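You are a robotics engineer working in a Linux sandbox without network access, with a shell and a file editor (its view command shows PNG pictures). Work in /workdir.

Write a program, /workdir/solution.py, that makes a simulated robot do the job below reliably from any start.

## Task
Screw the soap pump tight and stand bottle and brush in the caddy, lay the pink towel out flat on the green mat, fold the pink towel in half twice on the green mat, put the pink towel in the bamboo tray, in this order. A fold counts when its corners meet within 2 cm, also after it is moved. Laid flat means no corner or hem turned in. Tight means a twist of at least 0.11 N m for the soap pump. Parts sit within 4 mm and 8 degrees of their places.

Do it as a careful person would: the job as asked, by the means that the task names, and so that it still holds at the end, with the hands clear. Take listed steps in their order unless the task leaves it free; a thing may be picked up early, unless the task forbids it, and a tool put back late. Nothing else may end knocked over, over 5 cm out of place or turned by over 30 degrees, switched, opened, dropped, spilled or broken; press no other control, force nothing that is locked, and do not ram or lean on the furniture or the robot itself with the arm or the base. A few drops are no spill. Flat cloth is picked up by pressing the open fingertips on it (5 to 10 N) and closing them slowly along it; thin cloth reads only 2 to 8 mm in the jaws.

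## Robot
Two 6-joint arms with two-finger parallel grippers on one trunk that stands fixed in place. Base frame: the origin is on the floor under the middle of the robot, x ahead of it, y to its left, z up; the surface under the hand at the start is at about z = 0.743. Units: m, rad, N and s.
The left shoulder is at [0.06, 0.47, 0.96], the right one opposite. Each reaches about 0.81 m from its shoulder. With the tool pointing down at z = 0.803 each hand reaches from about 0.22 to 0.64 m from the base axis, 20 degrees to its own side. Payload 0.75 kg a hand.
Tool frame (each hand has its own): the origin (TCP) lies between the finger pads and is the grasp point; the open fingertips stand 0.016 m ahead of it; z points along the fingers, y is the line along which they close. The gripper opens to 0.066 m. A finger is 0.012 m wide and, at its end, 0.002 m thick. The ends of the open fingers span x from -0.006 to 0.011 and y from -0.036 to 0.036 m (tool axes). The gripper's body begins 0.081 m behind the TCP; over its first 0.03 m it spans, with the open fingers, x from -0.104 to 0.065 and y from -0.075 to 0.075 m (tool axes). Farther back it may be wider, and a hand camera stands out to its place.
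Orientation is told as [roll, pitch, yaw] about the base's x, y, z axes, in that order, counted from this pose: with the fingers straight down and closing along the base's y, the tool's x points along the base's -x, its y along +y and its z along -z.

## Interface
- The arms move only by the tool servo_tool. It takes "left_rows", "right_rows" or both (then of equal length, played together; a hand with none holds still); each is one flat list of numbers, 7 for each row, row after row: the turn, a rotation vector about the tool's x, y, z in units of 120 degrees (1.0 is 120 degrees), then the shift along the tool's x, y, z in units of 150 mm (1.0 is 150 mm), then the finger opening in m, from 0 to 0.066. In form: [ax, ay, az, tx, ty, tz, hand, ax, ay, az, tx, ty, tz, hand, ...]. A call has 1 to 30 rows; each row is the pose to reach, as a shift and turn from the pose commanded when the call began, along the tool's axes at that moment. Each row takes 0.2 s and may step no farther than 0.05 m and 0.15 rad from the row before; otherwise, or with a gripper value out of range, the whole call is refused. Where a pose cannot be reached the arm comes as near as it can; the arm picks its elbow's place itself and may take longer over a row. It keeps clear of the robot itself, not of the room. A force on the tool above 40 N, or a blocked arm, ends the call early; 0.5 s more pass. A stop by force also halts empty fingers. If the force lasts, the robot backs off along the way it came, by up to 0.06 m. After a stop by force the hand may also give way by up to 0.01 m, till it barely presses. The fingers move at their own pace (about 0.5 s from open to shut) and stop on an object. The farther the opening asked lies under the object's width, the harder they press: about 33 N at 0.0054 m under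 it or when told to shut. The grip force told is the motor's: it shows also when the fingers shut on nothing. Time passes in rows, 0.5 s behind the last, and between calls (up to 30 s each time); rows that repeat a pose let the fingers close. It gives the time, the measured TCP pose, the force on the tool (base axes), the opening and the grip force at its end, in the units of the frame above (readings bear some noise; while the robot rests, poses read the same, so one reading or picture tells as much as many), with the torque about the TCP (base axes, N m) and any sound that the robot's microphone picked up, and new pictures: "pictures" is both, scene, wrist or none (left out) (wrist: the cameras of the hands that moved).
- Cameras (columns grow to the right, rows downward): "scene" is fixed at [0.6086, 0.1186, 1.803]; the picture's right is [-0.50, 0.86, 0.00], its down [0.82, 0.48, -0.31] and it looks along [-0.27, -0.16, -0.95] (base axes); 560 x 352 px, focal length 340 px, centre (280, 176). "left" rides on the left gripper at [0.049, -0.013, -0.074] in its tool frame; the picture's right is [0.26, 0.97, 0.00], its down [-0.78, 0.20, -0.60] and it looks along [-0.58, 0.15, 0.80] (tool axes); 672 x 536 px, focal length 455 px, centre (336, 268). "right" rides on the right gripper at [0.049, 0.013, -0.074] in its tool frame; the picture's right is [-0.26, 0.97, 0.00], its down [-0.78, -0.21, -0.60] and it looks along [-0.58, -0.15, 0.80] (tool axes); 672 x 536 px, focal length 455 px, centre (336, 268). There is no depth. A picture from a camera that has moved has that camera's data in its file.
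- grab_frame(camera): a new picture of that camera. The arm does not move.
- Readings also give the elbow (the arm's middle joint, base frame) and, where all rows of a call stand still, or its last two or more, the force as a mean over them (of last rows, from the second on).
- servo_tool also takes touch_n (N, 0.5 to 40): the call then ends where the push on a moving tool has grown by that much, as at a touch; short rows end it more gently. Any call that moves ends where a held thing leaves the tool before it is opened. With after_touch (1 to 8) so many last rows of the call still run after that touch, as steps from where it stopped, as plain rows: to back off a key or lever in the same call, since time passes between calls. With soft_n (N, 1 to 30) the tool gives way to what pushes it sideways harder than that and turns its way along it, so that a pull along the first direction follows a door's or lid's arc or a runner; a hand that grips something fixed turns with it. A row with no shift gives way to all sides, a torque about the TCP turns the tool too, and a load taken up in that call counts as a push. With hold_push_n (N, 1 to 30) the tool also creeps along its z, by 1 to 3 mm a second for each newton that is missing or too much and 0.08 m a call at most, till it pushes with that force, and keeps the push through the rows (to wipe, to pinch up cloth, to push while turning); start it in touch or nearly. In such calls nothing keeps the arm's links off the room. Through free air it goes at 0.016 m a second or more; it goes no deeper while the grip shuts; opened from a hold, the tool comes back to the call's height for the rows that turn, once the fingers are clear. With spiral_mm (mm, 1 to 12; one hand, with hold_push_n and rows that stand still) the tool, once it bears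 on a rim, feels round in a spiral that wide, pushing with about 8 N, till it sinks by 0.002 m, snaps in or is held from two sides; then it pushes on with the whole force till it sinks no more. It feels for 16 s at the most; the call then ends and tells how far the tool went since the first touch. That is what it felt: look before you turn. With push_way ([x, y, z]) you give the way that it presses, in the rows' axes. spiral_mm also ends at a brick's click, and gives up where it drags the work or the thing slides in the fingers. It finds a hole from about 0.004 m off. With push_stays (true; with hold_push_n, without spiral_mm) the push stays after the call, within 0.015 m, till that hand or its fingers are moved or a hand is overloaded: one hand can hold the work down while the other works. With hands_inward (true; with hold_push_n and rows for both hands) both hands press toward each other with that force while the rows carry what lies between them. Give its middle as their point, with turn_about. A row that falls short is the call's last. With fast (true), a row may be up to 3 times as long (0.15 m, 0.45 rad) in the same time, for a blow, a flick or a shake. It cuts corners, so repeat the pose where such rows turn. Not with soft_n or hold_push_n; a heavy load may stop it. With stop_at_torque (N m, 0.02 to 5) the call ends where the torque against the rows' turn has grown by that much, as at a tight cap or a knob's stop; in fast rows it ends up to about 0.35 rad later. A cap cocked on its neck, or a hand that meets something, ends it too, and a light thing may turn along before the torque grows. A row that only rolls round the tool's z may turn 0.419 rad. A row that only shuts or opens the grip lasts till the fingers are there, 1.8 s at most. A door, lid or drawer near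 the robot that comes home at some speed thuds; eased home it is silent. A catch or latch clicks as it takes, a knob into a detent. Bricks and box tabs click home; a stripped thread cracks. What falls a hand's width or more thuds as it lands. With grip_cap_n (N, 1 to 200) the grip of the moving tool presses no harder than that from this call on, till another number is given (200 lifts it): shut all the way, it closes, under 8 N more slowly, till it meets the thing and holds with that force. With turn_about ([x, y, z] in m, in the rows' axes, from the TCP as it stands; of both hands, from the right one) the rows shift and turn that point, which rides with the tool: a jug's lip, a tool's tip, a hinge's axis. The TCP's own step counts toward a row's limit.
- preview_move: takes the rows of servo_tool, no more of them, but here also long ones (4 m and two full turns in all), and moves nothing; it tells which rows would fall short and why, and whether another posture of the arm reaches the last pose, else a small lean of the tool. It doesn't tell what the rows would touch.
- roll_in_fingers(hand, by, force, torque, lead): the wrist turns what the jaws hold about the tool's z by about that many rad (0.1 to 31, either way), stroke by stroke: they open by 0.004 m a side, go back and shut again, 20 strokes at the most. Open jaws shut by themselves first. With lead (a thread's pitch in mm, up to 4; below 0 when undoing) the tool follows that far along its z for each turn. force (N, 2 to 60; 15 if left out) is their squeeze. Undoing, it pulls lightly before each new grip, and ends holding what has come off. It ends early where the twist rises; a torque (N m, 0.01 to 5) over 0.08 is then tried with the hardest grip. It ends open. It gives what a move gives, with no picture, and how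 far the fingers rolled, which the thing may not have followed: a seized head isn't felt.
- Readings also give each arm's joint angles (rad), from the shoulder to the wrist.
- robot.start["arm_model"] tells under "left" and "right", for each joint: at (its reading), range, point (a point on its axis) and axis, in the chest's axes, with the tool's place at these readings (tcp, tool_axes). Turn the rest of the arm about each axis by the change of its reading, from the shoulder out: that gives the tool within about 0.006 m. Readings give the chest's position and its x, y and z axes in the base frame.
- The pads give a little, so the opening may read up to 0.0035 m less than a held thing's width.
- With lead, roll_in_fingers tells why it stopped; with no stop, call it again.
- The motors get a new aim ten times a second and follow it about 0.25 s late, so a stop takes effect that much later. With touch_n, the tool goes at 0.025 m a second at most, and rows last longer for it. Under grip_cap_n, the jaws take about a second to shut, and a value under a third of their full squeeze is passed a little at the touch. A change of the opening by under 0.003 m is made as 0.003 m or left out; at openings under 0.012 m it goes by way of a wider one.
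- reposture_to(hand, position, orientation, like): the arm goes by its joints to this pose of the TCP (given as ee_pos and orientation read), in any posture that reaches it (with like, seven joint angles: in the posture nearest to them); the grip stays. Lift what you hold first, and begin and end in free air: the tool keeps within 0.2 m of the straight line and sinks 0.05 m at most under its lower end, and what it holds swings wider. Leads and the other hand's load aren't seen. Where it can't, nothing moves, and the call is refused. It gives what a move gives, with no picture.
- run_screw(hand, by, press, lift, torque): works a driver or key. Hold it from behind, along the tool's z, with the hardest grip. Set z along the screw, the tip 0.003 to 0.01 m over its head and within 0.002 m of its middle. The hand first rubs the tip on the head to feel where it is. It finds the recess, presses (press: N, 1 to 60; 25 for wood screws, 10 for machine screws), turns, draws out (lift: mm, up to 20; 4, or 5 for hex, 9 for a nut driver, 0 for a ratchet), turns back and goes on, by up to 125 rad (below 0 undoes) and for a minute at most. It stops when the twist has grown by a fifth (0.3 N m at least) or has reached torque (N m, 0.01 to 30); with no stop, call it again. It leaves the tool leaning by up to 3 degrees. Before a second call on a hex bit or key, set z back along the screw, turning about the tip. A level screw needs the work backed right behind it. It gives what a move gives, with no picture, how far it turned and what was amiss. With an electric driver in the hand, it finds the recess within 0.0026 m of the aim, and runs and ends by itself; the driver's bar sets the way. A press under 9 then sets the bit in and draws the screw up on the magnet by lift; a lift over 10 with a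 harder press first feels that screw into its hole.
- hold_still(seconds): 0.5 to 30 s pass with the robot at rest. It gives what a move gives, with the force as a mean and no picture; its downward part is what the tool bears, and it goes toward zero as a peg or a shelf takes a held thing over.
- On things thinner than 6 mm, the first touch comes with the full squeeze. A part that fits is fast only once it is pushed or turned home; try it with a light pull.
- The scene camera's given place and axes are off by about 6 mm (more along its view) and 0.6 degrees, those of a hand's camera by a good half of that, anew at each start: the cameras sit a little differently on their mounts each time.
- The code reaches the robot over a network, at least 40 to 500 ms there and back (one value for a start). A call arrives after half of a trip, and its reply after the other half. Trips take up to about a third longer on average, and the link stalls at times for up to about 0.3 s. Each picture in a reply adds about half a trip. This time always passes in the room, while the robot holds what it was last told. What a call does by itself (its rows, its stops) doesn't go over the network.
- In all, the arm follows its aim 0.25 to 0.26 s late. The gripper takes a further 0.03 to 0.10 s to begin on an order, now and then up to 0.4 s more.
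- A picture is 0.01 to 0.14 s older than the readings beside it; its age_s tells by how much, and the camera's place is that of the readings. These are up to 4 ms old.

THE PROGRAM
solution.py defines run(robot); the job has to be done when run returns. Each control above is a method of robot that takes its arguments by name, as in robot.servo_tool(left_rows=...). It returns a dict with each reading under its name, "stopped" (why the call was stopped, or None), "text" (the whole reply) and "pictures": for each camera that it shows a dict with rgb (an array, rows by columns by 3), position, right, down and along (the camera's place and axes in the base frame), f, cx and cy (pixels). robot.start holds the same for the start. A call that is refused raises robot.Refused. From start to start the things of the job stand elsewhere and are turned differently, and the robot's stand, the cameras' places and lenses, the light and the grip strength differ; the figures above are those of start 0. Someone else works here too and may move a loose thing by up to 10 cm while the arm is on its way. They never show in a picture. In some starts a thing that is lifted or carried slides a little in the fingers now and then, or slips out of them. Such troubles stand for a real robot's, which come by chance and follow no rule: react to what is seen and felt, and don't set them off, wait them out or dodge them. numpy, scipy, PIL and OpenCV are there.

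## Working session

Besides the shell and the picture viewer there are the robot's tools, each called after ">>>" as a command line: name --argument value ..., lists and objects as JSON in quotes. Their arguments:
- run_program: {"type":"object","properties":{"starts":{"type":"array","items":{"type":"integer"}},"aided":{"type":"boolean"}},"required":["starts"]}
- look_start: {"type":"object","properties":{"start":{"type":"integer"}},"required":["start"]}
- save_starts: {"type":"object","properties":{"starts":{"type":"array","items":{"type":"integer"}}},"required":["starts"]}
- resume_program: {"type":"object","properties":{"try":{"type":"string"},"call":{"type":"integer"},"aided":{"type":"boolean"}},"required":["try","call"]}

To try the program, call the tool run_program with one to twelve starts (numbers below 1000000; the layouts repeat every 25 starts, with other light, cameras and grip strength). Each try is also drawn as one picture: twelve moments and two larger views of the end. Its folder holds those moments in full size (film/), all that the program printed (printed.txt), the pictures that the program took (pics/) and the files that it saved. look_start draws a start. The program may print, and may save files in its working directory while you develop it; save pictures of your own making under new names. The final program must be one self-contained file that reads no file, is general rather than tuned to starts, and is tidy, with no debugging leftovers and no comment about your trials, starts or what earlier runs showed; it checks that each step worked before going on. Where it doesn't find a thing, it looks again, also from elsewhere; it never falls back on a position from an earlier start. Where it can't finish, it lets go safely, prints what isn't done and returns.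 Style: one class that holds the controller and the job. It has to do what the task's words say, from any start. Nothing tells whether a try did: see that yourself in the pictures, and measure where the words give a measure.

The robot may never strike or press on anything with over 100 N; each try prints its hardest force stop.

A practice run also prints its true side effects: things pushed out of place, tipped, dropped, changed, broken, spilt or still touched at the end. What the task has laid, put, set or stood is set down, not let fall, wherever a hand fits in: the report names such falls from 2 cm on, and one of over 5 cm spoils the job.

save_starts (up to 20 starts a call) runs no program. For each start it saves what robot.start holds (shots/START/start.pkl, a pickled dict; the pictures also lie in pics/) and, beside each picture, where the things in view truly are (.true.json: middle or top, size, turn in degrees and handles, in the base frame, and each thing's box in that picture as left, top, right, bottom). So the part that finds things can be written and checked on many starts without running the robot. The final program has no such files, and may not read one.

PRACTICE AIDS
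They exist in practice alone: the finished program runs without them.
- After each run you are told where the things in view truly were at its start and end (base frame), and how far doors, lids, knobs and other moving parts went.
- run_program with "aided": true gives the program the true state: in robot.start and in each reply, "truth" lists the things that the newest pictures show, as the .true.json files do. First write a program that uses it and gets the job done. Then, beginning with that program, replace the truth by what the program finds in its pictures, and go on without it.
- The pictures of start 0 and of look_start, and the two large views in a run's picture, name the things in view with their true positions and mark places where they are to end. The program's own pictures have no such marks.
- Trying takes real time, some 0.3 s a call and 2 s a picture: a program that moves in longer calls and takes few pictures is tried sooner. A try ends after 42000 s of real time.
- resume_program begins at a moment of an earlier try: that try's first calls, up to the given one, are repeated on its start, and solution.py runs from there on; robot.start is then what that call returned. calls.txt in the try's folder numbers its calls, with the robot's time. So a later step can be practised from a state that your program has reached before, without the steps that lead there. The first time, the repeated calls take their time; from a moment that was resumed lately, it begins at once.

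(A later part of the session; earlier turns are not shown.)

```bash
cd /workdir/runs; for s in 100 101 102; do echo == $s; grep -v "  see\|press \|state" 020_start$s/log.txt | cut -c1-200; done
```

```text
== 100
[  7.7] mat [ 0.3769 -0.0049 -0.002 ]
[ 10.1] sheet [ 592.8 -281.4  743. ] [158.2 252.8] area 0.214 [1.95 1.72 1.5  1.22] [np.False_, np.False_] False
[ 10.1] TOWEL [[627, -371, 743], [671, -278, 743], [590, -146, 743], [650, -344, 805]] 0.2 0.813 tips [[267, 584, 1060], [269, -585, 1062]] [66.0, 66.0]
[ 14.4] heap 0 [ 584.2 -178.6    0. ]
[ 27.4] width [8.3]
[ 36.6] length 0.401198042042926
[ 36.6] TOWEL [[415, -94, 956], [271, -69, 1118], [347, -37, 1403], [440, -27, 1248]] 0.09 1.403 tips [[261, 245, 1003], [348, -60, 1373]] [66.0, 7.2]
[ 45.8] corner left [376.   15.3   0. ] [-0.197  -0.9804 -0.    ]
[ 59.3] width [7.6]
[ 69.5] length 0.4698215905280243
[ 69.5] TOWEL [[350, 87, 1344], [407, 34, 1173], [356, -1, 916], [365, 111, 1001]] 0.11 1.383 tips [[352, 57, 1367], [267, -248, 1003]] [7.3, 66.0]
[ 77.2] corner right [358. -70.   0.] [-0.4038  0.9149 -0.    ]
[ 88.3] width [4.7]
[ 98.4] length 0.5111962322871737
[ 98.4] TOWEL [[271, -1, 894], [392, -66, 995], [361, -88, 1365], [275, -67, 1132]] 0.11 1.38 tips [[267, 246, 1003], [350, -58, 1368]] [65.5, 4.6]
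[107.2] corner left [316.  20.   0.] [-0.0372 -0.9993 -0.    ]
[121.2] width [4.2]
[124.9] TOWEL [[219, 213, 956], [235, 88, 841], [253, -296, 1036], [217, -149, 792]] 0.16 1.036 tips [[235, 185, 1014], [235, -274, 1017]] [4.2, 4.5]
[129.9] TOWEL [[463, 216, 751], [362, 88, 746], [529, -297, 784], [312, -148, 753]] 0.55 0.784 tips [[512, 183, 767], [511, -275, 765]] [4.2, 4.5]
[138.4] flap right [ 312.7 -144.     0. ] [ 0.9501  0.3119 -0.    ]
[148.2] width [4.5]
[152.4] TOWEL [[573, 177, 979], [594, 200, 841], [593, -229, 797], [577, -211, 1038]] 0.12 1.068 tips [[579, 163, 1043], [576, -210, 1049]] [4.1, 4.4]
[157.8] TOWEL [[310, 180, 746], [426, 176, 746], [534, -222, 746], [270, -214, 751]] 0.8 0.778 tips [[270, 160, 761], [273, -208, 760]] [4.1, 4.5]
[167.2] sheet [368.9 -20.5 743. ] [289.3 440.6] area 0.861 [1.76 1.7  1.74 2.  ] [True, True] False
[167.2] TOWEL [[310, 180, 746], [426, 176, 746], [534, -222, 746], [240, -236, 747]] 0.83 0.766 tips [[268, 584, 1053], [266, -582, 1061]] [49.7, 49.7]
[182.6] width [6.0, 5.3]
[186.8] TOWEL [[197, 214, 830], [194, 165, 1049], [194, -211, 1051], [182, -213, 779]] 0.21 1.069 tips [[192, 162, 1050], [189, -210, 1049]] [6.0, 5.2]
[191.9] TOWEL [[275, 214, 753], [496, 163, 750], [501, -214, 756], [237, -217, 751]] 0.91 0.77 tips [[494, 160, 751], [496, -213, 755]] [6.0, 5.2]
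[201.6] sheet [381.9 -12.3 743. ] [296.3 439.1] area 0.955 [1.83 1.81 1.74 2.  ] [True, False] True
[201.6] TOWEL [[275, 214, 753], [503, 170, 746], [528, -230, 746], [237, -217, 750]] 0.93 0.768 tips [[271, 583, 1060], [265, -582, 1056]] [50.2, 50.0]
[201.6] FLAT 0.93
[201.6] option fold (0.785, 1, 0.025)
[215.7] width [6.5, 3.9]
[215.7] TOWEL [[275, 212, 753], [490, 154, 779], [493, -197, 772], [244, -217, 751]] 0.9 0.8 tips [[489, 148, 778], [485, -199, 770]] [6.5, 3.9]
[222.2] TOWEL [[275, 212, 753], [301, 184, 761], [269, -187, 764], [244, -217, 751]] 0.48 0.781 tips [[294, 181, 760], [269, -190, 762]] [6.0, 3.7]
[234.2] sheet [304.1  -6.4 743. ] [161.7 446.3] area 0.530 [1.68 1.67 1.67 1.72] [True, True] False
[234.2] TOWEL [[274, 213, 746], [231, 212, 752], [236, -213, 764], [244, -218, 751]] 0.51 0.766 tips [[269, 585, 1064], [266, -581, 1063]] [35.3, 34.7]
[234.2] FOLD1 [[-8, 5, 13], [-43, -1, 6]]
[252.0] TOWEL [[274, 213, 746], [231, 212, 754], [236, -212, 761], [244, -217, 750]] 0.51 0.766 tips [[264, 175, 750], [251, -183, 749]] [12.3, 12.3]
[254.2] drag -0.015
[254.2] TOWEL [[273, 213, 747], [229, 210, 759], [227, -212, 762], [236, -217, 751]] 0.51 0.765 tips [[251, 174, 751], [242, -182, 751]] [12.2, 12.2]
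[256.4] drag 0.015
[256.4] TOWEL [[282, 214, 747], [238, 213, 750], [233, -208, 763], [240, -215, 750]] 0.51 0.766 tips [[262, 175, 749], [248, -182, 750]] [12.2, 12.2]
[263.3] sheet [304.   -6.1 743. ] [160.9 446.9] area 0.530 [1.65 1.65 1.66 1.77] [True, True] False
[263.3] TOWEL [[281, 215, 748], [237, 215, 751], [231, -212, 765], [239, -217, 751]] 0.52 0.766 tips [[269, 581, 1061], [265, -580, 1059]] [12.2, 12.2]
[263.3] FOLD1 [[-8, 5, 14], [-44, 0, 3]]
[265.9] option across (0.054, 0.25, 0.025)
[277.6] width [10.6]
[277.6] TOWEL [[284, 181, 780], [242, 202, 785], [231, -212, 765], [239, -217, 751]] 0.49 0.792 tips [[292, 172, 776], [269, -584, 1061]] [10.6, 12.2]
[281.8] TOWEL [[281, 177, 925], [241, 197, 938], [228, -111, 764], [237, -123, 751]] 0.37 0.938 tips [[291, 173, 921], [269, -584, 1061]] [10.8, 12.2]
[281.8] base [296.8 -29.4 743. ] [156.  200.5] [0.0454 0.999  0.    ] [ 269.9 -128.5  743. ]
[287.2] TOWEL [[260, -83, 775], [218, -64, 788], [228, -111, 764], [237, -123, 751]] 0.28 0.791 tips [[271, -86, 772], [269, -584, 1061]] [10.8, 12.2]
[299.4] sheet [294.1 -14.  743. ] [163.7 232.5] area 0.286 [1.65 1.74 1.8  1.82] [np.False_, np.False_] False
[299.4] TOWEL [[261, -97, 762], [218, -122, 757], [226, -116, 753], [237, -123, 751]] 0.27 0.788 tips [[269, 583, 1059], [270, -586, 1063]] [39.6, 12.2]
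[299.4] FOLD2 49.7 [[0, 0, 0], [-11, 7, 2], [-19, 1, 6], [24, 26, 11]]
[311.2] option stow (0.05, 0.55)
[320.8] right 12 at [ 269.8 -119.5  769.2] err [ -1.9 -18.6   8.8] F [-0.8, 1.8, -1.6] w 35.0 stopped in row 3 (right hand): the force on the tool passed its limit at 46 N (the readings are from after
[329.0] width [8.0]
[329.0] TOWEL [[265, -94, 791], [223, -114, 804], [231, -112, 796], [244, -115, 792]] 0.26 0.81 tips [[266, 582, 1058], [270, -109, 792]] [39.6, 8.0]
[336.9] TOWEL [[180, -396, 825], [190, -447, 981], [203, -440, 980], [221, -435, 974]] 0.1 0.983 tips [[266, 582, 1058], [219, -404, 971]] [39.6, 7.6]
[341.2] TOWEL [[301, -428, 800], [461, -456, 788], [461, -447, 784], [461, -433, 780]] 0.24 0.815 tips [[266, 582, 1058], [446, -404, 779]] [39.6, 7.7]
[350.3] sheet [ 330.9 -413.5  743. ] [268.4 166.7] area 0.290 [2.66 1.81 1.86 1.78] [np.False_, np.False_] False
[350.3] TOWEL [[299, -430, 800], [477, -449, 763], [477, -446, 757], [477, -439, 752]] 0.25 0.814 tips [[270, 585, 1063], [266, -588, 1057]] [39.6, 45.4]
[350.3] TRAY 179.0 [[0, 0, 0], [0, -7, 5], [0, -10, 11], [-178, 9, 48]]
[358.9] sheet [ 329.8 -416.   743. ] [266.2 169.4] area 0.292 [2.68 1.76 1.88 1.8 ] [np.False_, np.False_] False
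[358.9] TOWEL [[299, -430, 800], [477, -449, 763], [477, -446, 757], [477, -439, 752]] 0.25 0.814 tips [[269, 584, 1060], [269, -583, 1060]] [39.6, 66.0]
[362.9] heap 0 [ 245.6 -359.1    0. ]
[372.4] width [8.3]
[382.6] length 0.37191079548421646
[382.6] TOWEL [[346, -77, 1295], [417, -23, 1145], [388, -49, 995], [330, -98, 1076]] 0.1 1.387 tips [[266, 243, 1005], [346, -57, 1373]] [65.6, 7.3]
[392.0] corner left [360.  64.   0.] [ 0.1754 -0.9845 -0.    ]
[402.5] width [8.0]
[415.8] length 0.44911702599095316
[415.8] TOWEL [[356, -4, 935], [317, 96, 1027], [352, 83, 1367], [339, 83, 1171]] 0.1 1.394 tips [[351, 62, 1372], [263, -250, 1001]] [8.0, 65.6]
[423.7] corner right [ 326.  -118.7    0. ] [ 0.3157  0.9489 -0.    ]
[440.1] width [5.0]
[449.7] length 0.4823394500973124
[449.7] TOWEL [[335, -81, 1342], [338, -63, 1142], [335, -2, 912], [413, -76, 1017]] 0.09 1.39 tips [[263, 245, 998], [347, -58, 1367]] [66.0, 4.6]
[449.7] TIMEUP
== 101
[  6.6] mat [ 0.3785 -0.003   0.0048]
[  7.9] sheet [ 687.4 -253.   743. ] [159.6 242.9] area 0.210 [1.6  1.65 1.81 1.62] [np.False_, np.False_] False
[  7.9] TOWEL [[662, -347, 743], [741, -283, 743], [706, -124, 743], [702, -325, 813]] 0.2 0.813 tips [[269, 584, 1059], [267, -585, 1061]] [65.9, 65.9]
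[ 11.2] heap 0 [ 685.7 -147.9    0. ]
[ 25.1] width [5.0]
[ 34.4] length 0.4895406231701378
[ 34.4] TOWEL [[363, -109, 863], [399, -102, 982], [351, -29, 1376], [400, -62, 1089]] 0.08 1.378 tips [[261, 245, 1001], [343, -60, 1368]] [65.9, 3.2]
[ 41.1] corner left [326.   29.3   0. ] [-0.342  -0.9397 -0.    ]
[ 55.1] width [7.9]
[ 58.5] TOWEL [[242, 182, 1011], [266, 73, 930], [240, -252, 1021], [258, -8, 1011]] 0.23 1.036 tips [[238, 181, 1017], [232, -273, 1006]] [7.6, 2.5]
[ 62.4] TOWEL [[506, 182, 752], [472, 78, 745], [523, -245, 782], [527, -1, 770]] 0.34 0.783 tips [[503, 181, 758], [517, -264, 767]] [7.6, 2.5]
[ 68.5] flap left [384.7   5.3   0. ] [ 0.9937 -0.1119 -0.    ]
[ 76.2] width [7.2]
[ 79.9] TOWEL [[608, 222, 823], [544, -27, 746], [601, -178, 1045], [589, 73, 975]] 0.11 1.075 tips [[565, 140, 1049], [573, -190, 1050]] [6.8, 2.9]
[ 84.2] TOWEL [[492, 227, 746], [552, -37, 746], [298, -197, 751], [363, 35, 751]] 0.65 0.775 tips [[274, 153, 763], [271, -204, 760]] [5.4, 2.5]
[ 92.1] sheet [357.6  50.7 743. ] [346.2 298.8] area 0.672 [2.85 2.09 1.72 1.67] [np.False_, np.False_] False
[ 92.1] TOWEL [[493, 227, 747], [549, -66, 746], [151, 34, 736], [376, 72, 751]] 0.67 0.794 tips [[268, 592, 1051], [265, -583, 1055]] [50.4, 50.4]
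[ 95.9] heap 0 [183.2  48.5   0. ]
[ 97.2] heap 1 [388. 176.   0.]
[106.9] width [4.0]
[116.0] length 0.40147774782560997
[116.0] TOWEL [[389, 40, 1294], [394, -18, 1128], [295, 57, 970], [419, 96, 1076]] 0.13 1.391 tips [[349, 60, 1373], [264, -249, 1001]] [4.0, 65.9]
[122.2] corner right [306. -68.   0.] [ 0.3442  0.9389 -0.    ]
[131.3] width [4.0]
[141.3] length 0.4761469625500584
[141.3] TOWEL [[349, 7, 913], [308, -84, 1014], [341, -91, 1362], [251, -11, 1175]] 0.1 1.399 tips [[260, 245, 1001], [348, -64, 1373]] [65.5, 4.0]
[147.9] corner left [344.7 105.3   0. ] [ 0.4551 -0.8904 -0.    ]
[156.5] width [4.3]
[164.8] length 0.45287501235523764
[164.8] TOWEL [[337, 88, 1364], [403, 77, 1161], [391, -11, 927], [283, 80, 1026]] 0.1 1.406 tips [[347, 64, 1382], [257, -248, 991]] [4.3, 65.9]
[170.8] corner right [ 371.3 -138.7    0. ] [-0.5901  0.8074 -0.    ]
[183.6] width [5.0]
[192.9] length 0.47164296804135786
[192.9] TOWEL [[339, -65, 896], [342, -86, 999], [369, -83, 1358], [362, -105, 1167]] 0.1 1.378 tips [[266, 248, 998], [351, -62, 1362]] [65.9, 4.7]
[199.7] corner left [366.  74.   0.] [-0.3459 -0.9383 -0.    ]
[209.2] width [4.3]
[218.6] length 0.34089080761007784
[218.6] TOWEL [[393, 87, 1253], [354, 90, 1205], [416, 8, 1028], [382, 71, 1058]] 0.12 1.387 tips [[347, 60, 1374], [260, -246, 993]] [4.3, 65.5]
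[225.4] corner right [ 392.  -123.3    0. ] [-0.4523  0.8919 -0.    ]
[236.1] width [4.7]
[245.8] length 0.49757849738771454
[245.8] TOWEL [[314, 15, 901], [347, -129, 1011], [356, -96, 1362], [310, -86, 1132]] 0.1 1.387 tips [[261, 246, 997], [349, -66, 1373]] [65.9, 4.3]
[252.4] corner left [330.  86.   0.] [-0.0976 -0.9952 -0.    ]
[266.2] width [4.7]
[269.2] TOWEL [[229, 199, 998], [208, 69, 812], [239, -297, 1024], [225, -133, 791]] 0.21 1.033 tips [[233, 185, 1011], [231, -272, 1007]] [4.7, 4.3]
[273.1] TOWEL [[503, 202, 749], [323, 70, 751], [514, -298, 773], [311, -132, 746]] 0.58 0.781 tips [[511, 189, 759], [507, -272, 756]] [4.7, 4.3]
[279.1] flap right [ 301.3 -138.7    0. ] [ 0.8662  0.4996 -0.    ]
[287.3] width [4.3]
[291.1] TOWEL [[578, 171, 1032], [563, 144, 830], [604, -255, 824], [580, -199, 1043]] 0.16 1.072 tips [[573, 160, 1051], [578, -207, 1054]] [4.7, 4.3]
[295.4] TOWEL [[272, 178, 746], [454, 176, 746], [493, -252, 747], [273, -196, 746]] 0.76 0.779 tips [[271, 160, 759], [273, -205, 756]] [4.3, 4.3]
[303.9] sheet [365. -31. 743.] [262.6 440.4] area 0.832 [2.27 1.53 1.64 1.65] [False, True] False
[303.9] TOWEL [[251, 180, 746], [454, 176, 746], [493, -252, 747], [265, -201, 746]] 0.8 0.774 tips [[264, 584, 1058], [266, -586, 1057]] [50.0, 50.4]
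[315.2] width [4.0, 4.3]
[318.8] TOWEL [[225, 193, 819], [194, 164, 1045], [192, -218, 1051], [240, -216, 817]] 0.18 1.068 tips [[191, 164, 1044], [194, -210, 1049]] [4.0, 4.3]
[323.1] TOWEL [[266, 198, 751], [500, 162, 759], [500, -215, 759], [259, -236, 746]] 0.86 0.777 tips [[498, 163, 759], [503, -206, 757]] [4.0, 4.3]
[330.8] sheet [387.9 -17.4 743. ] [289.3 430.8] area 0.892 [1.73 1.77 1.5  1.62] [True, True] False
[330.8] TOWEL [[266, 198, 751], [511, 168, 746], [534, -227, 746], [259, -236, 746]] 0.87 0.771 tips [[270, 584, 1054], [265, -585, 1059]] [50.4, 49.7]
[340.3] left 12 at [276.8 185.2 763.1] err [-18.6  20.9  -0.2] F [5.1, -5.2, 2.8] w 28.4 stopped in row 3 (right hand): the force on the tool passed its limit at 56 N (the readings are from after the 
[340.3] right 12 at [ 269.8 -221.   763.3] err [-23.  -19.3  -0. ] F [1.2, 2.4, -0.4] w 28.4 stopped in row 3 (right hand): the force on the tool passed its limit at 56 N (the readings are from after 
[343.1] width [2.5, 4.0]
[346.9] TOWEL [[573, 162, 1059], [603, 172, 783], [655, -256, 807], [585, -218, 1044]] 0.23 1.064 tips [[579, 166, 1049], [583, -212, 1045]] [2.5, 4.0]
[351.4] TOWEL [[270, 158, 771], [515, 163, 746], [511, -264, 747], [271, -214, 759]] 0.85 0.782 tips [[272, 163, 758], [270, -211, 759]] [2.5, 4.0]
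[360.1] sheet [396.6 -36.1 743. ] [290.8 441.4] area 0.880 [1.85 1.48 1.69 1.91] [True, True] False
[360.1] TOWEL [[252, 168, 748], [515, 163, 746], [511, -264, 747], [247, -228, 746]] 0.86 0.78 tips [[274, 587, 1064], [274, -585, 1057]] [50.0, 50.0]
[373.7] width [4.0, 4.0]
[377.7] TOWEL [[177, 206, 817], [201, 156, 1042], [191, -213, 1054], [199, -223, 784]] 0.19 1.071 tips [[194, 161, 1047], [191, -209, 1050]] [4.0, 4.0]
[382.0] TOWEL [[252, 204, 750], [503, 157, 751], [500, -221, 754], [235, -230, 746]] 0.96 0.78 tips [[496, 163, 757], [501, -216, 751]] [4.0, 4.0]
[389.8] sheet [378.8 -16.8 743. ] [301.9 437.7] area 0.996 [1.77 1.77 1.68 1.85] [True, True] True
[389.8] TOWEL [[252, 204, 750], [525, 176, 746], [520, -241, 749], [236, -230, 746]] 0.97 0.765 tips [[267, 584, 1053], [267, -583, 1059]] [50.4, 49.7]
[389.8] FLAT 0.97
[389.8] option fold (0.785, 0, 0.0)
[400.9] width [4.0, 4.3]
[400.9] TOWEL [[256, 203, 750], [497, 149, 775], [490, -208, 780], [236, -230, 746]] 0.95 0.801 tips [[494, 151, 777], [489, -203, 775]] [4.0, 4.3]
[404.5] TOWEL [[256, 203, 751], [283, 179, 758], [270, -202, 765], [236, -230, 746]] 0.49 0.784 tips [[279, 179, 759], [269, -199, 759]] [4.0, 4.3]
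[411.8] sheet [306.3  -9.7 743. ] [155.  445.9] area 0.520 [1.79 1.66 1.67 1.7 ] [True, True] False
[411.8] TOWEL [[257, 204, 747], [233, 202, 760], [232, -216, 756], [235, -230, 746]] 0.52 0.764 tips [[270, 582, 1060], [270, -582, 1056]] [34.6, 34.6]
[411.8] FOLD1 [[-3, 14, 10], [-24, -2, 13]]
[422.5] option across (0.04, 0.35, 0.025)
[429.4] left 12 at [294.2 206.4 765.5] err [ 2.  18.9  3.7] F [0.4, -0.8, 0.4] w 28.1 stopped in row 3 (left hand): the force on the tool passed its limit at 50 N (the readings are from after the stop
[432.1] width [2.5]
[432.1] TOWEL [[257, 207, 750], [239, 199, 791], [233, -214, 757], [235, -229, 746]] 0.49 0.794 tips [[295, 202, 784], [269, -584, 1060]] [2.5, 65.9]
[434.5] TOWEL [[226, 240, 749], [230, 165, 927], [222, -143, 753], [252, -195, 746]] 0.42 0.936 tips [[285, 171, 926], [269, -584, 1060]] [2.5, 65.9]
[434.5] base [295.8 -59.6 743. ] [154.2 259.7] [-0.0309  0.9995  0.    ] [ 280.3 -190.   743. ]
[439.2] TOWEL [[154, -17, 714], [220, -166, 763], [222, -144, 751], [252, -195, 746]] 0.35 0.772 tips [[276, -155, 766], [269, -584, 1060]] [2.5, 65.9]
[443.0] TIMEUP
== 102
[  6.4] mat [ 0.3836 -0.0029  0.0122]
[  7.8] sheet [ 626. -246.  743.] [167.7 240.4] area 0.216 [1.73 1.32 1.58 1.2 ] [np.False_, np.False_] False
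[  7.8] TOWEL [[632, -345, 743], [689, -262, 743], [626, -123, 743], [663, -326, 806]] 0.21 0.81 tips [[269, 584, 1061], [269, -584, 1061]] [65.9, 65.9]
[ 11.2] heap 0 [ 615.7 -149.2    0. ]
[ 27.5] width [7.8]
[ 36.3] length 0.42655371445128654
[ 36.3] TOWEL [[323, -131, 927], [301, -57, 991], [350, -62, 1421], [353, -12, 1215]] 0.09 1.421 tips [[262, 252, 999], [344, -67, 1388]] [65.9, 7.7]
[ 42.6] corner left [344.  -6.   0.] [ 0.2213 -0.9752 -0.    ]
[ 57.4] width [8.3]
[ 65.6] length 0.4092582693554111
[ 65.6] TOWEL [[360, 73, 1335], [402, 59, 1282], [319, 12, 965], [332, 94, 1028]] 0.09 1.398 tips [[349, 63, 1368], [265, -249, 1001]] [8.3, 65.6]
[ 72.3] corner right [ 367.3 -106.     0. ] [ 0.0409  0.9992 -0.    ]
[ 82.0] width [4.2]
[ 90.0] length 0.4375860452820416
[ 90.0] TOWEL [[369, 17, 943], [294, -84, 1016], [335, -67, 1337], [407, -40, 1184]] 0.11 1.396 tips [[264, 246, 998], [343, -65, 1379]] [65.9, 4.2]
[ 96.5] corner left [344.7 129.3   0. ] [ 0.5786 -0.8156 -0.    ]
[104.5] width [4.2]
[113.8] length 0.43506498290958506
[113.8] TOWEL [[332, 88, 1364], [358, 86, 1212], [407, 74, 921], [266, 4, 1026]] 0.09 1.408 tips [[346, 65, 1380], [270, -245, 1005]] [4.2, 65.8]
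[120.3] corner right [405.3 -77.3   0. ] [-0.3871  0.9221 -0.    ]
[131.5] width [7.4]
[140.8] length 0.33221966786275914
[140.8] TOWEL [[268, -43, 1058], [315, -95, 1036], [368, -72, 1284], [349, -75, 1321]] 0.1 1.406 tips [[264, 247, 1002], [342, -72, 1391]] [65.6, 6.7]
[147.8] corner left [388.  94.   0.] [-0.6697 -0.7426 -0.    ]
[156.2] width [7.5]
[166.3] length 0.44884668826956864
[166.3] TOWEL [[309, 71, 1312], [340, 79, 1226], [317, 3, 934], [301, -3, 981]] 0.11 1.373 tips [[349, 56, 1362], [263, -247, 1002]] [5.0, 65.8]
[172.9] corner right [298.7 -29.3   0. ] [ 0.6504  0.7596 -0.    ]
[181.2] width [4.0]
[190.2] length 0.5048135673975603
[190.2] TOWEL [[248, -74, 998], [398, 17, 891], [294, -78, 1148], [320, -69, 1368]] 0.15 1.392 tips [[264, 246, 997], [343, -64, 1382]] [65.9, 4.0]
[196.3] corner left [410.  80.   0.] [-0.0621 -0.9981 -0.    ]
[209.4] width [6.4]
[213.4] TOWEL [[203, 56, 776], [234, 211, 1011], [182, -140, 802], [208, -283, 1025]] 0.24 1.026 tips [[230, 187, 1006], [233, -272, 1017]] [4.2, 3.8]
[217.5] TOWEL [[315, 61, 746], [520, 213, 774], [295, -137, 752], [479, -291, 775]] 0.55 0.78 tips [[520, 192, 769], [503, -277, 766]] [4.2, 3.8]
[223.4] flap left [312.  64.   0.] [ 0.8768 -0.4809 -0.    ]
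[232.4] width [4.2]
[236.6] TOWEL [[571, 158, 1046], [583, 214, 804], [550, -204, 800], [553, -220, 1051]] 0.15 1.062 tips [[574, 165, 1046], [580, -207, 1050]] [4.0, 3.8]
[241.3] TOWEL [[270, 154, 765], [518, 221, 747], [479, -209, 746], [248, -220, 770]] 0.83 0.781 tips [[274, 156, 764], [273, -208, 761]] [3.8, 3.8]
[249.9] sheet [381.    0.2 743. ] [273.8 437.3] area 0.885 [1.42 2.04 1.7  1.58] [False, True] False
[249.9] TOWEL [[240, 173, 746], [518, 221, 747], [479, -209, 746], [242, -223, 749]] 0.87 0.772 tips [[265, 579, 1061], [268, -587, 1051]] [50.4, 49.4]
[262.4] width [3.8, 7.5]
[266.3] TOWEL [[195, 176, 800], [190, 161, 1043], [187, -219, 1053], [209, -251, 822]] 0.19 1.074 tips [[189, 163, 1043], [196, -214, 1054]] [3.7, 7.4]
[270.9] TOWEL [[236, 191, 746], [499, 168, 757], [490, -213, 753], [261, -244, 748]] 0.89 0.776 tips [[499, 172, 757], [498, -204, 753]] [3.7, 7.4]
[278.8] sheet [383. -18. 743.] [294.9 434.3] area 0.934 [1.68 1.78 1.64 1.74] [True, True] True
[278.8] TOWEL [[236, 191, 746], [529, 186, 746], [508, -221, 747], [261, -244, 748]] 0.91 0.771 tips [[268, 584, 1060], [266, -583, 1057]] [50.2, 49.9]
[278.8] FLAT 0.91
[278.8] option fold (0.0, 0, 0.025)
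[290.8] width [5.1, 6.2]
[290.8] TOWEL [[245, 190, 746], [488, 178, 778], [472, -217, 774], [271, -245, 748]] 0.85 0.806 tips [[487, 167, 773], [476, -210, 774]] [5.1, 6.2]
[294.2] TOWEL [[245, 190, 746], [282, 180, 768], [305, -227, 760], [271, -245, 748]] 0.48 0.793 tips [[281, 166, 763], [310, -221, 760]] [5.1, 6.1]
[302.7] sheet [317. -22. 743.] [157.6 438.4] area 0.509 [1.81 1.73 1.67 1.7 ] [True, True] False
[302.7] TOWEL [[245, 190, 746], [243, 185, 764], [230, -228, 748], [271, -245, 747]] 0.5 0.765 tips [[267, 582, 1062], [271, -586, 1064]] [34.6, 35.4]
[302.7] FOLD1 [[-41, 17, 1], [-2, -5, 18]]
[314.3] option across (0.054, 0.25, 0.0)
[321.7] left 12 at [305.9 188.5 766.2] err [ 6.2 33.6  4.5] F [-0.7, -0.3, 8.0] w 47.4 stopped in row 2 (left hand): the force on the tool passed its limit at 52 N (the readings are from after the sto
[324.6] width [3.7]
[324.6] TOWEL [[248, 191, 775], [246, 175, 804], [229, -225, 748], [270, -243, 747]] 0.48 0.804 tips [[303, 182, 788], [264, -583, 1060]] [3.7, 65.9]
[327.3] TOWEL [[249, 197, 917], [240, 162, 933], [221, -124, 748], [261, -141, 749]] 0.38 0.938 tips [[298, 173, 926], [264, -583, 1060]] [3.5, 65.9]
[327.3] base [308. -33. 743.] [159.6 206. ] [-0.  1.  0.] [ 287.2 -136.   743. ]
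[331.6] TOWEL [[230, -83, 778], [221, -101, 773], [222, -124, 748], [261, -141, 748]] 0.29 0.783 tips [[286, -90, 770], [264, -583, 1060]] [3.7, 65.9]
[342.0] sheet [304.  -18.3 743. ] [165.1 235.1] area 0.287 [1.91 1.75 1.61 1.82] [np.False_, np.False_] False
[342.0] TOWEL [[228, -89, 769], [221, -107, 751], [221, -124, 748], [261, -141, 748]] 0.29 0.781 tips [[271, 587, 1061], [272, -585, 1063]] [40.3, 65.9]
[342.0] FOLD2 61.6 [[40, -17, 0], [0, 0, 0], [0, 17, 3], [7, 35, 21]]
[351.4] option stow (0.066, 0.4)
[359.4] right 12 at [ 286.7 -119.7  771.7] err [ -1.3 -32.   10.7] F [1.8, -0.4, 6.5] w 59.5 stopped in row 2 (right hand): the force on the tool passed its limit at 48 N (the readings are from after 
[366.9] width [5.1]
[366.9] TOWEL [[225, -80, 795], [217, -103, 787], [220, -114, 801], [261, -121, 809]] 0.26 0.812 tips [[267, 586, 1059], [282, -111, 804]] [40.3, 5.1]
[371.7] TOWEL [[181, -157, 759], [165, -117, 746], [179, -416, 979], [223, -413, 981]] 0.32 0.982 tips [[267, 586, 1059], [227, -396, 975]] [40.3, 5.0]
[375.2] TOWEL [[184, -168, 758], [164, -131, 747], [432, -417, 815], [446, -412, 783]] 0.3 0.815 tips [[267, 586, 1059], [450, -393, 778]] [40.3, 5.0]
[383.3] sheet [ 315.3 -272.   743. ] [162.3 388.2] area 0.327 [2.64 1.9  1.54 1.81] [np.False_, np.False_] False
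[383.3] TOWEL [[182, -168, 756], [164, -128, 746], [461, -390, 786], [451, -405, 764]] 0.32 0.794 tips [[271, 581, 1059], [272, -594, 1061]] [40.3, 44.6]
[383.3] TRAY 398.9 [[0, 0, 0], [18, -40, 10], [287, -277, 18], [297, -262, 40]]
[389.9] sheet [ 315.3 -273.1  743. ] [162.6 390. ] area 0.330 [2.68 1.78 1.54 1.79] [np.False_, np.False_] False
[389.9] TOWEL [[182, -168, 756], [164, -128, 746], [461, -390, 786], [451, -405, 764]] 0.32 0.794 tips [[269, 583, 1059], [271, -584, 1061]] [40.3, 65.6]
[393.0] heap 0 [ 454.9 -343.7    0. ]
[408.7] width [6.2]
[419.8] length 0.46362507076861936
[419.8] TOWEL [[357, -26, 913], [300, -131, 986], [361, -74, 1351], [364, -69, 1198]] 0.09 1.375 tips [[262, 249, 1000], [353, -52, 1369]] [65.9, 6.1]
[425.9] corner left [342.   69.3   0. ] [-0.4994 -0.8663 -0.    ]
[434.5] TIMEUP
```

```bash
cd /workdir/runs; for s in 103 106 107 108; do echo == $s; grep -v "  see\|state" 020_start$s/log.txt | sed -n '/FLAT/,/TRAY/p' | sed 's/stopped in row/STOP/; s/the force on the tool passed its limit//; s/(the read.*//' | cut -c1-175; done
```

```text
== 103
[162.5] FLAT 0.97
[162.5] option fold None
[173.4] press [2.2 0.7] rise [-5.7 -5.8] [[-0.3, -0.4, 7.9], [1.5, -1.8, 6.4]] F [7, 12]
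[177.9] width [4.6, 3.6]
[183.8] TOWEL [[284, 159, 862], [346, 174, 746], [335, -254, 746], [278, -226, 861]] 0.37 0.88 tips [[279, 161, 864], [276, -221, 860]] [4.4, 3.6]
[183.8] base corner [337.3 174.    0. ]
[183.8] base corner [ 328.  -255.3    0. ]
[186.6] TOWEL [[313, 147, 759], [346, 174, 746], [335, -254, 746], [302, -232, 761]] 0.4 0.785 tips [[310, 149, 762], [300, -227, 760]] [4.4, 3.6]
[195.8] sheet [301.  -43.4 743. ] [143.2 440.3] area 0.435 [1.57 1.61 2.04 1.9 ] [True, False] False
[195.8] TOWEL [[330, 167, 753], [347, 174, 746], [335, -254, 746], [327, -252, 751]] 0.41 0.781 tips [[269, 583, 1055], [266, -582, 1064]] [50.3, 50.0]
[195.8] FOLD1 [[-8, 2, 5], [-17, -7, 7]]
[209.9] press [-4.4 -2. ] rise [-3.5 -2.5] [[-1.7, 1.4, -0.9], [0.7, 0.2, 0.5]] F [2, -1]
[210.9] press [-4.2 -2.7] rise [-7.9 -4.5] [[-1.1, 1.1, -0.7], [0.6, 0.1, -0.2]] F [2, 0]
[211.9] press [-2.3 -2.7] rise [-12.1  -7.2] [[-0.8, 0.5, 1.2], [0.4, 0.0, -0.2]] F [6, 0]
[211.9] TOWEL [[330, 166, 753], [347, 174, 746], [335, -254, 746], [327, -252, 751]] 0.41 0.781 tips [[338, 136, 747], [336, -223, 750]] [11.6, 12.3]
[213.8] drag -0.015
[213.8] TOWEL [[320, 166, 752], [346, 172, 746], [324, -254, 746], [316, -251, 752]] 0.41 0.777 tips [[325, 134, 749], [322, -222, 752]] [11.6, 12.3]
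[215.6] drag 0.015
[215.6] TOWEL [[328, 167, 752], [354, 173, 746], [332, -254, 746], [322, -253, 751]] 0.42 0.777 tips [[337, 136, 747], [333, -228, 749]] [11.6, 12.3]
[222.4] sheet [299.4 -42.6 743. ] [143.2 441.1] area 0.442 [1.66 1.61 2.01 1.89] [True, False] False
[222.4] TOWEL [[328, 168, 752], [354, 175, 746], [332, -254, 746], [322, -253, 751]] 0.42 0.777 tips [[269, 584, 1060], [267, -585, 1063]] [11.6, 12.3]
[222.4] FOLD1 [[-10, 1, 5], [-26, -7, 6]]
[224.6] option across (0.066, 0.2, 0.03)
[231.7] press [0.4] rise [-3.1] [[-2.6, 1.2, 3.5]] F [17]
[236.1] width [8.6]
[236.1] TOWEL [[335, 120, 787], [341, 133, 774], [332, -254, 746], [322, -253, 751]] 0.38 0.813 tips [[318, 117, 774], [269, -583, 1059]] [8.6, 12.3]
[239.8] TOWEL [[335, 173, 934], [343, 187, 923], [354, -104, 746], [343, -102, 751]] 0.27 0.958 tips [[318, 173, 921], [269, -583, 1059]] [8.6, 12.3]
[239.8] base [310. -20. 743.] [131.3 179.8] [-0.  1.  0.] [ 323.6 -109.9  743. ]
[244.3] TOWEL [[340, -54, 783], [344, -39, 776], [354, -104, 746], [342, -109, 750]] 0.21 0.815 tips [[324, -55, 771], [269, -583, 1059]] [8.6, 12.3]
[255.3] sheet [309.   -2.3 743. ] [140.4 233. ] area 0.232 [1.66 1.89 2.05 1.65] [np.False_, np.False_] False
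[255.3] TOWEL [[329, -119, 760], [358, -110, 759], [354, -104, 746], [343, -110, 750]] 0.21 0.801 tips [[273, 583, 1061], [269, -585, 1060]] [39.5, 12.3]
[255.3] FOLD2 30.4 [[0, 0, 0], [-11, -6, 4], [4, -6, 13], [-25, -15, 14]]
[266.6] option stow (0.05, 0.55)
[274.3] press [2.6] rise [-3.6] [[1.9, 1.2, 6.2]] F [15]
[278.7] width [7.2]
[278.7] TOWEL [[330, -101, 795], [358, -95, 796], [354, -101, 746], [340, -102, 781]] 0.21 0.809 tips [[270, 584, 1060], [313, -80, 779]] [39.5, 7.2]
[285.5] TOWEL [[282, -354, 991], [270, -328, 987], [270, -278, 766], [290, -342, 977]] 0.13 0.991 tips [[270, 583, 1061], [276, -367, 969]] [39.5, 7.2]
[289.3] TOWEL [[519, -366, 801], [510, -338, 800], [326, -292, 785], [523, -354, 784]] 0.24 0.801 tips [[270, 583, 1061], [506, -378, 780]] [39.5, 7.2]
[297.5] sheet [ 404.3 -363.6  743. ] [260.5 163.9] area 0.258 [2.24 1.92 1.85 1.98] [np.False_, np.False_] False
[297.5] TOWEL [[538, -371, 766], [527, -339, 753], [327, -292, 784], [537, -359, 749]] 0.25 0.797 tips [[268, 585, 1061], [271, -586, 1061]] [39.5, 44.8]
[297.5] TRAY 225.3 [[0, 0, 0], [-10, 20, 4], [1, -12, 17], [-210, 67, 35]]
== 106
[311.4] FLAT 0.97
[311.4] option fold (0.0, 0, 0.0)
[319.5] press [0.6 2. ] rise [-5.3 -4.8] [[0.5, -0.6, 5.9], [-0.3, 0.4, 6.7]] F [5, 8]
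[323.6] width [3.7, 3.7]
[323.6] TOWEL [[472, 179, 786], [235, 187, 751], [233, -247, 749], [472, -234, 776]] 0.9 0.801 tips [[471, 156, 781], [470, -218, 773]] [3.7, 3.7]
[327.2] TOWEL [[271, 191, 768], [235, 187, 751], [233, -247, 749], [269, -244, 765]] 0.49 0.783 tips [[270, 169, 761], [268, -226, 761]] [3.7, 3.7]
[335.4] sheet [294. -34. 743.] [151.5 446.4] area 0.509 [1.62 1.72 1.68 1.66] [True, True] False
[335.4] TOWEL [[224, 183, 764], [234, 187, 747], [233, -247, 746], [224, -250, 764]] 0.5 0.764 tips [[265, 582, 1060], [269, -581, 1063]] [34.8, 34.5]
[335.4] FOLD1 [[-9, -3, 18], [-10, -4, 17]]
[347.9] press [-2.6 -4.9] rise [-2.6 -2.5] [[0.9, 1.3, 0.1], [-0.0, -1.6, -2.4]] F [-1, 1]
[348.8] press [-3.  -2.9] rise [-5.2 -7.4] [[0.8, 1.2, -0.4], [0.7, -0.6, -0.4]] F [0, 6]
[349.6] press [-2.2 -0.9] rise [ -8.2 -10.2] [[0.8, 1.2, 0.4], [1.0, -0.5, 1.6]] F [1, 15]
[349.6] TOWEL [[225, 182, 764], [234, 187, 747], [233, -246, 746], [228, -245, 768]] 0.5 0.768 tips [[254, 147, 750], [254, -214, 749]] [11.7, 12.3]
[351.1] drag -0.015
[351.1] TOWEL [[209, 180, 765], [220, 185, 749], [222, -242, 746], [216, -243, 767]] 0.48 0.767 tips [[238, 145, 752], [243, -210, 751]] [11.7, 12.3]
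[352.6] drag 0.015
[352.6] TOWEL [[224, 177, 767], [228, 184, 749], [231, -244, 746], [225, -243, 767]] 0.49 0.767 tips [[255, 144, 751], [252, -212, 749]] [11.7, 12.1]
[358.7] sheet [292. -33. 743.] [151.5 444.4] area 0.507 [1.64 1.71 1.7  1.73] [True, True] False
[358.7] TOWEL [[220, 182, 765], [227, 187, 748], [231, -245, 746], [223, -248, 766]] 0.49 0.766 tips [[270, 580, 1062], [268, -582, 1063]] [11.7, 12.3]
[358.7] FOLD1 [[-8, -3, 20], [-7, -5, 17]]
[360.0] option across (0.054, 0.25, 0.0)
[366.4] press [0.8] rise [-2.5] [[0.7, 0.6, 3.3]] F [17]
[370.5] width [5.1]
[370.5] TOWEL [[217, 151, 795], [241, 169, 771], [231, -245, 746], [223, -248, 766]] 0.46 0.795 tips [[274, 142, 773], [269, -585, 1062]] [5.1, 12.3]
[373.4] TOWEL [[218, 155, 939], [249, 206, 912], [223, -117, 747], [216, -110, 766]] 0.37 0.939 tips [[270, 177, 918], [269, -585, 1062]] [4.4, 12.3]
[373.4] base [286. -24. 743.] [151.5 187.9] [-0.  1.  0.] [ 268.3 -117.9  743. ]
[377.6] TOWEL [[212, -93, 785], [234, -69, 794], [223, -117, 747], [216, -109, 766]] 0.27 0.794 tips [[267, -76, 770], [269, -585, 1062]] [4.4, 12.3]
[387.6] sheet [281.  -3. 743.] [161.6 230.3] area 0.279 [1.79 1.66 1.72 1.82] [np.False_, np.False_] False
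[387.6] TOWEL [[209, -105, 764], [215, -89, 770], [223, -117, 747], [214, -110, 762]] 0.27 0.793 tips [[273, 588, 1064], [269, -584, 1061]] [40.0, 12.3]
[387.6] FOLD2 29.1 [[0, 0, 0], [-9, 7, 15], [-14, 12, 17], [-8, 28, 23]]
[397.5] option stow (0.05, 0.55)
[404.4] press [3.5] rise [-3.3] [[1.2, 1.9, 6.8]] F [26]
[405.4] right 12 at [ 266.7 -111.2  771.1] err [  1.  -21.1   9.8] F [-1.2, -4.7, 6.6] w 40.3 STOP 3 (right hand):  at 50 N 
[408.5] width [5.3]
[408.5] TOWEL [[214, -103, 806], [216, -88, 800], [229, -113, 793], [217, -106, 802]] 0.25 0.823 tips [[270, 588, 1063], [266, -100, 802]] [40.0, 5.3]
[414.6] TOWEL [[195, -446, 973], [183, -351, 768], [177, -397, 834], [204, -438, 975]] 0.14 0.982 tips [[270, 588, 1064], [223, -402, 972]] [40.0, 4.0]
[418.1] TOWEL [[457, -444, 778], [264, -423, 820], [294, -463, 808], [461, -437, 775]] 0.29 0.82 tips [[270, 588, 1064], [452, -395, 774]] [40.0, 4.0]
[426.1] sheet [ 322.4 -392.   743. ] [247.5 207.3] area 0.296 [1.74 1.74 1.65 2.6 ] [np.False_, np.False_] False
[426.1] TOWEL [[460, -446, 763], [269, -491, 774], [308, -478, 808], [464, -441, 760]] 0.29 0.808 tips [[270, 582, 1055], [271, -591, 1058]] [40.0, 45.5]
[426.1] TRAY 201.3 [[0, 0, 0], [-4, -5, 3], [-195, -50, 14], [-156, -37, 48]]
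== 107
[181.5] FLAT 1.0
[181.5] option fold (0.785, 1, 0.025)
[189.5] press [0.8 1.8] rise [-4.7 -5.2] [[-2.3, -0.2, 5.5], [-1.1, 0.0, 7.1]] F [10, 9]
[193.6] width [3.4, 3.6]
[193.6] TOWEL [[482, 205, 777], [229, 242, 746], [236, -191, 746], [491, -154, 776]] 0.96 0.791 tips [[478, 202, 775], [483, -158, 775]] [3.4, 3.6]
[199.5] TOWEL [[256, 209, 764], [229, 242, 746], [236, -191, 746], [262, -162, 761]] 0.51 0.776 tips [[254, 209, 761], [263, -166, 760]] [3.4, 3.4]
[201.9] left 7 at [222.9 235.4 777.6] err [ 2.5 -3.1  0.1] F [5.6, -5.3, -6.5] w 35.1 out of reach
[201.9] right 7 at [ 228.6 -196.2  777.7] err [-1.2 -0.1  0.2] F [5.8, 8.1, -6.5] w 35.1 out of reach
[208.4] sheet [296.5  20.5 743. ] [154.1 446. ] area 0.517 [1.79 1.78 1.7  1.73] [True, True] False
[208.4] TOWEL [[233, 232, 766], [229, 242, 746], [233, -193, 746], [238, -184, 769]] 0.51 0.769 tips [[267, 587, 1063], [269, -588, 1064]] [35.1, 35.1]
[208.4] FOLD1 [[5, 9, 23], [4, -10, 20]]
[223.5] option across (0.066, 0.2, 0.03)
[229.7] press [0.3] rise [-2.5] [[-1.5, 1.7, 2.8]] F [25]
[230.7] left 12 at [277.1 224.  764.9] err [-1.4 36.2  4. ] F [1.3, -1.4, 6.5] w 57.5 STOP 3 (left hand):  at 59 N 
[234.0] width [7.8]
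[234.0] TOWEL [[230, 236, 808], [238, 244, 780], [231, -178, 746], [236, -168, 768]] 0.49 0.808 tips [[273, 222, 786], [268, -584, 1058]] [7.8, 66.0]
[236.7] TOWEL [[234, 182, 947], [246, 201, 922], [228, -110, 746], [233, -100, 768]] 0.36 0.947 tips [[275, 174, 923], [268, -584, 1058]] [7.8, 66.0]
[236.7] base [293.  -24.1 743. ] [151.2 186.1] [-0.0282  0.9996  0.    ] [ 276.6 -117.7  743. ]
[240.7] TOWEL [[234, -55, 792], [241, -38, 769], [228, -110, 746], [233, -100, 768]] 0.26 0.81 tips [[275, -61, 769], [268, -584, 1058]] [7.8, 66.0]
[251.4] sheet [289.5  -3.1 743. ] [157.6 227.2] area 0.265 [1.74 1.7  1.68 1.85] [np.False_, np.False_] False
[251.4] TOWEL [[233, -109, 763], [236, -99, 772], [228, -110, 746], [228, -106, 759]] 0.26 0.785 tips [[273, 586, 1072], [271, -587, 1065]] [40.3, 66.0]
[251.4] FOLD2 13.6 [[0, 0, 0], [0, 4, 13], [5, 1, 17], [8, 11, 26]]
[261.1] option stow (0.066, 0.7)
[268.3] right 2 at [ 282.9 -111.   781.3] err [ 3.5 -2.6  7.8] F [1.0, -3.7, 5.2] w 65.8 STOP 2 (right hand):  at 45 N 
[272.4] width [6.5]
[272.4] TOWEL [[237, -94, 791], [238, -75, 810], [232, -106, 746], [231, -89, 782]] 0.25 0.81 tips [[270, 585, 1070], [275, -69, 786]] [40.3, 6.5]
[278.8] TOWEL [[238, -400, 983], [217, -397, 980], [280, -356, 760], [239, -404, 968]] 0.12 0.986 tips [[270, 585, 1069], [229, -353, 967]] [40.3, 6.5]
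[282.3] TOWEL [[467, -391, 785], [452, -392, 790], [333, -369, 749], [465, -395, 771]] 0.3 0.793 tips [[270, 585, 1069], [446, -346, 777]] [40.3, 6.5]
[290.3] sheet [ 341.7 -350.4  743. ] [269.5 179.4] area 0.318 [1.83 2.12 1.82 1.83] [np.False_, np.False_] False
[290.3] TOWEL [[481, -390, 754], [465, -396, 763], [333, -369, 749], [477, -394, 750]] 0.3 0.793 tips [[268, 583, 1056], [270, -589, 1059]] [40.3, 44.7]
[290.3] TRAY 149.5 [[0, 0, 0], [144, -25, 1], [148, -21, 5], [132, -27, 14]]
== 108
[406.1] FLAT 0.99
[406.1] option fold (0.785, 0, 0.0)
[414.0] press [0.5 0.5] rise [-5.3 -4.6] [[-2.2, -0.8, 5.8], [0.1, 0.3, 5.1]] F [10, 9]
[418.1] width [4.5, 4.7]
[418.1] TOWEL [[488, 148, 781], [232, 195, 746], [226, -240, 746], [478, -202, 773]] 0.95 0.793 tips [[485, 146, 777], [472, -203, 771]] [4.5, 4.7]
[422.1] TOWEL [[262, 168, 765], [232, 195, 746], [226, -240, 746], [257, -208, 765]] 0.5 0.782 tips [[259, 165, 760], [251, -210, 762]] [4.5, 4.7]
[430.2] sheet [290.3 -23.2 743. ] [155.6 440.7] area 0.516 [1.74 1.74 1.68 1.66] [True, True] False
[430.2] TOWEL [[229, 188, 760], [232, 195, 746], [225, -241, 746], [212, -224, 764]] 0.51 0.764 tips [[268, 583, 1058], [268, -584, 1062]] [35.3, 34.6]
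[430.2] FOLD1 [[-13, 17, 18], [-3, -7, 14]]
[442.0] option across (0.054, 0.25, 0.025)
[448.2] press [0.2] rise [-2.5] [[0.5, -0.8, 2.7]] F [19]
[452.4] width [8.5]
[452.4] TOWEL [[229, 164, 795], [248, 178, 765], [225, -241, 746], [212, -224, 765]] 0.48 0.795 tips [[274, 150, 774], [268, -582, 1059]] [8.5, 65.5]
[455.6] TOWEL [[229, 180, 941], [248, 203, 914], [222, -118, 746], [211, -101, 765]] 0.36 0.941 tips [[274, 174, 919], [268, -582, 1059]] [8.5, 65.5]
[455.6] base [281. -24. 743.] [153.5 187.9] [-0.  1.  0.] [ 261.2 -117.9  743. ]
[459.9] TOWEL [[212, -75, 795], [232, -50, 793], [222, -118, 746], [211, -101, 765]] 0.27 0.801 tips [[259, -75, 772], [267, -582, 1059]] [8.5, 65.5]
[462.6] TIMEUP
```

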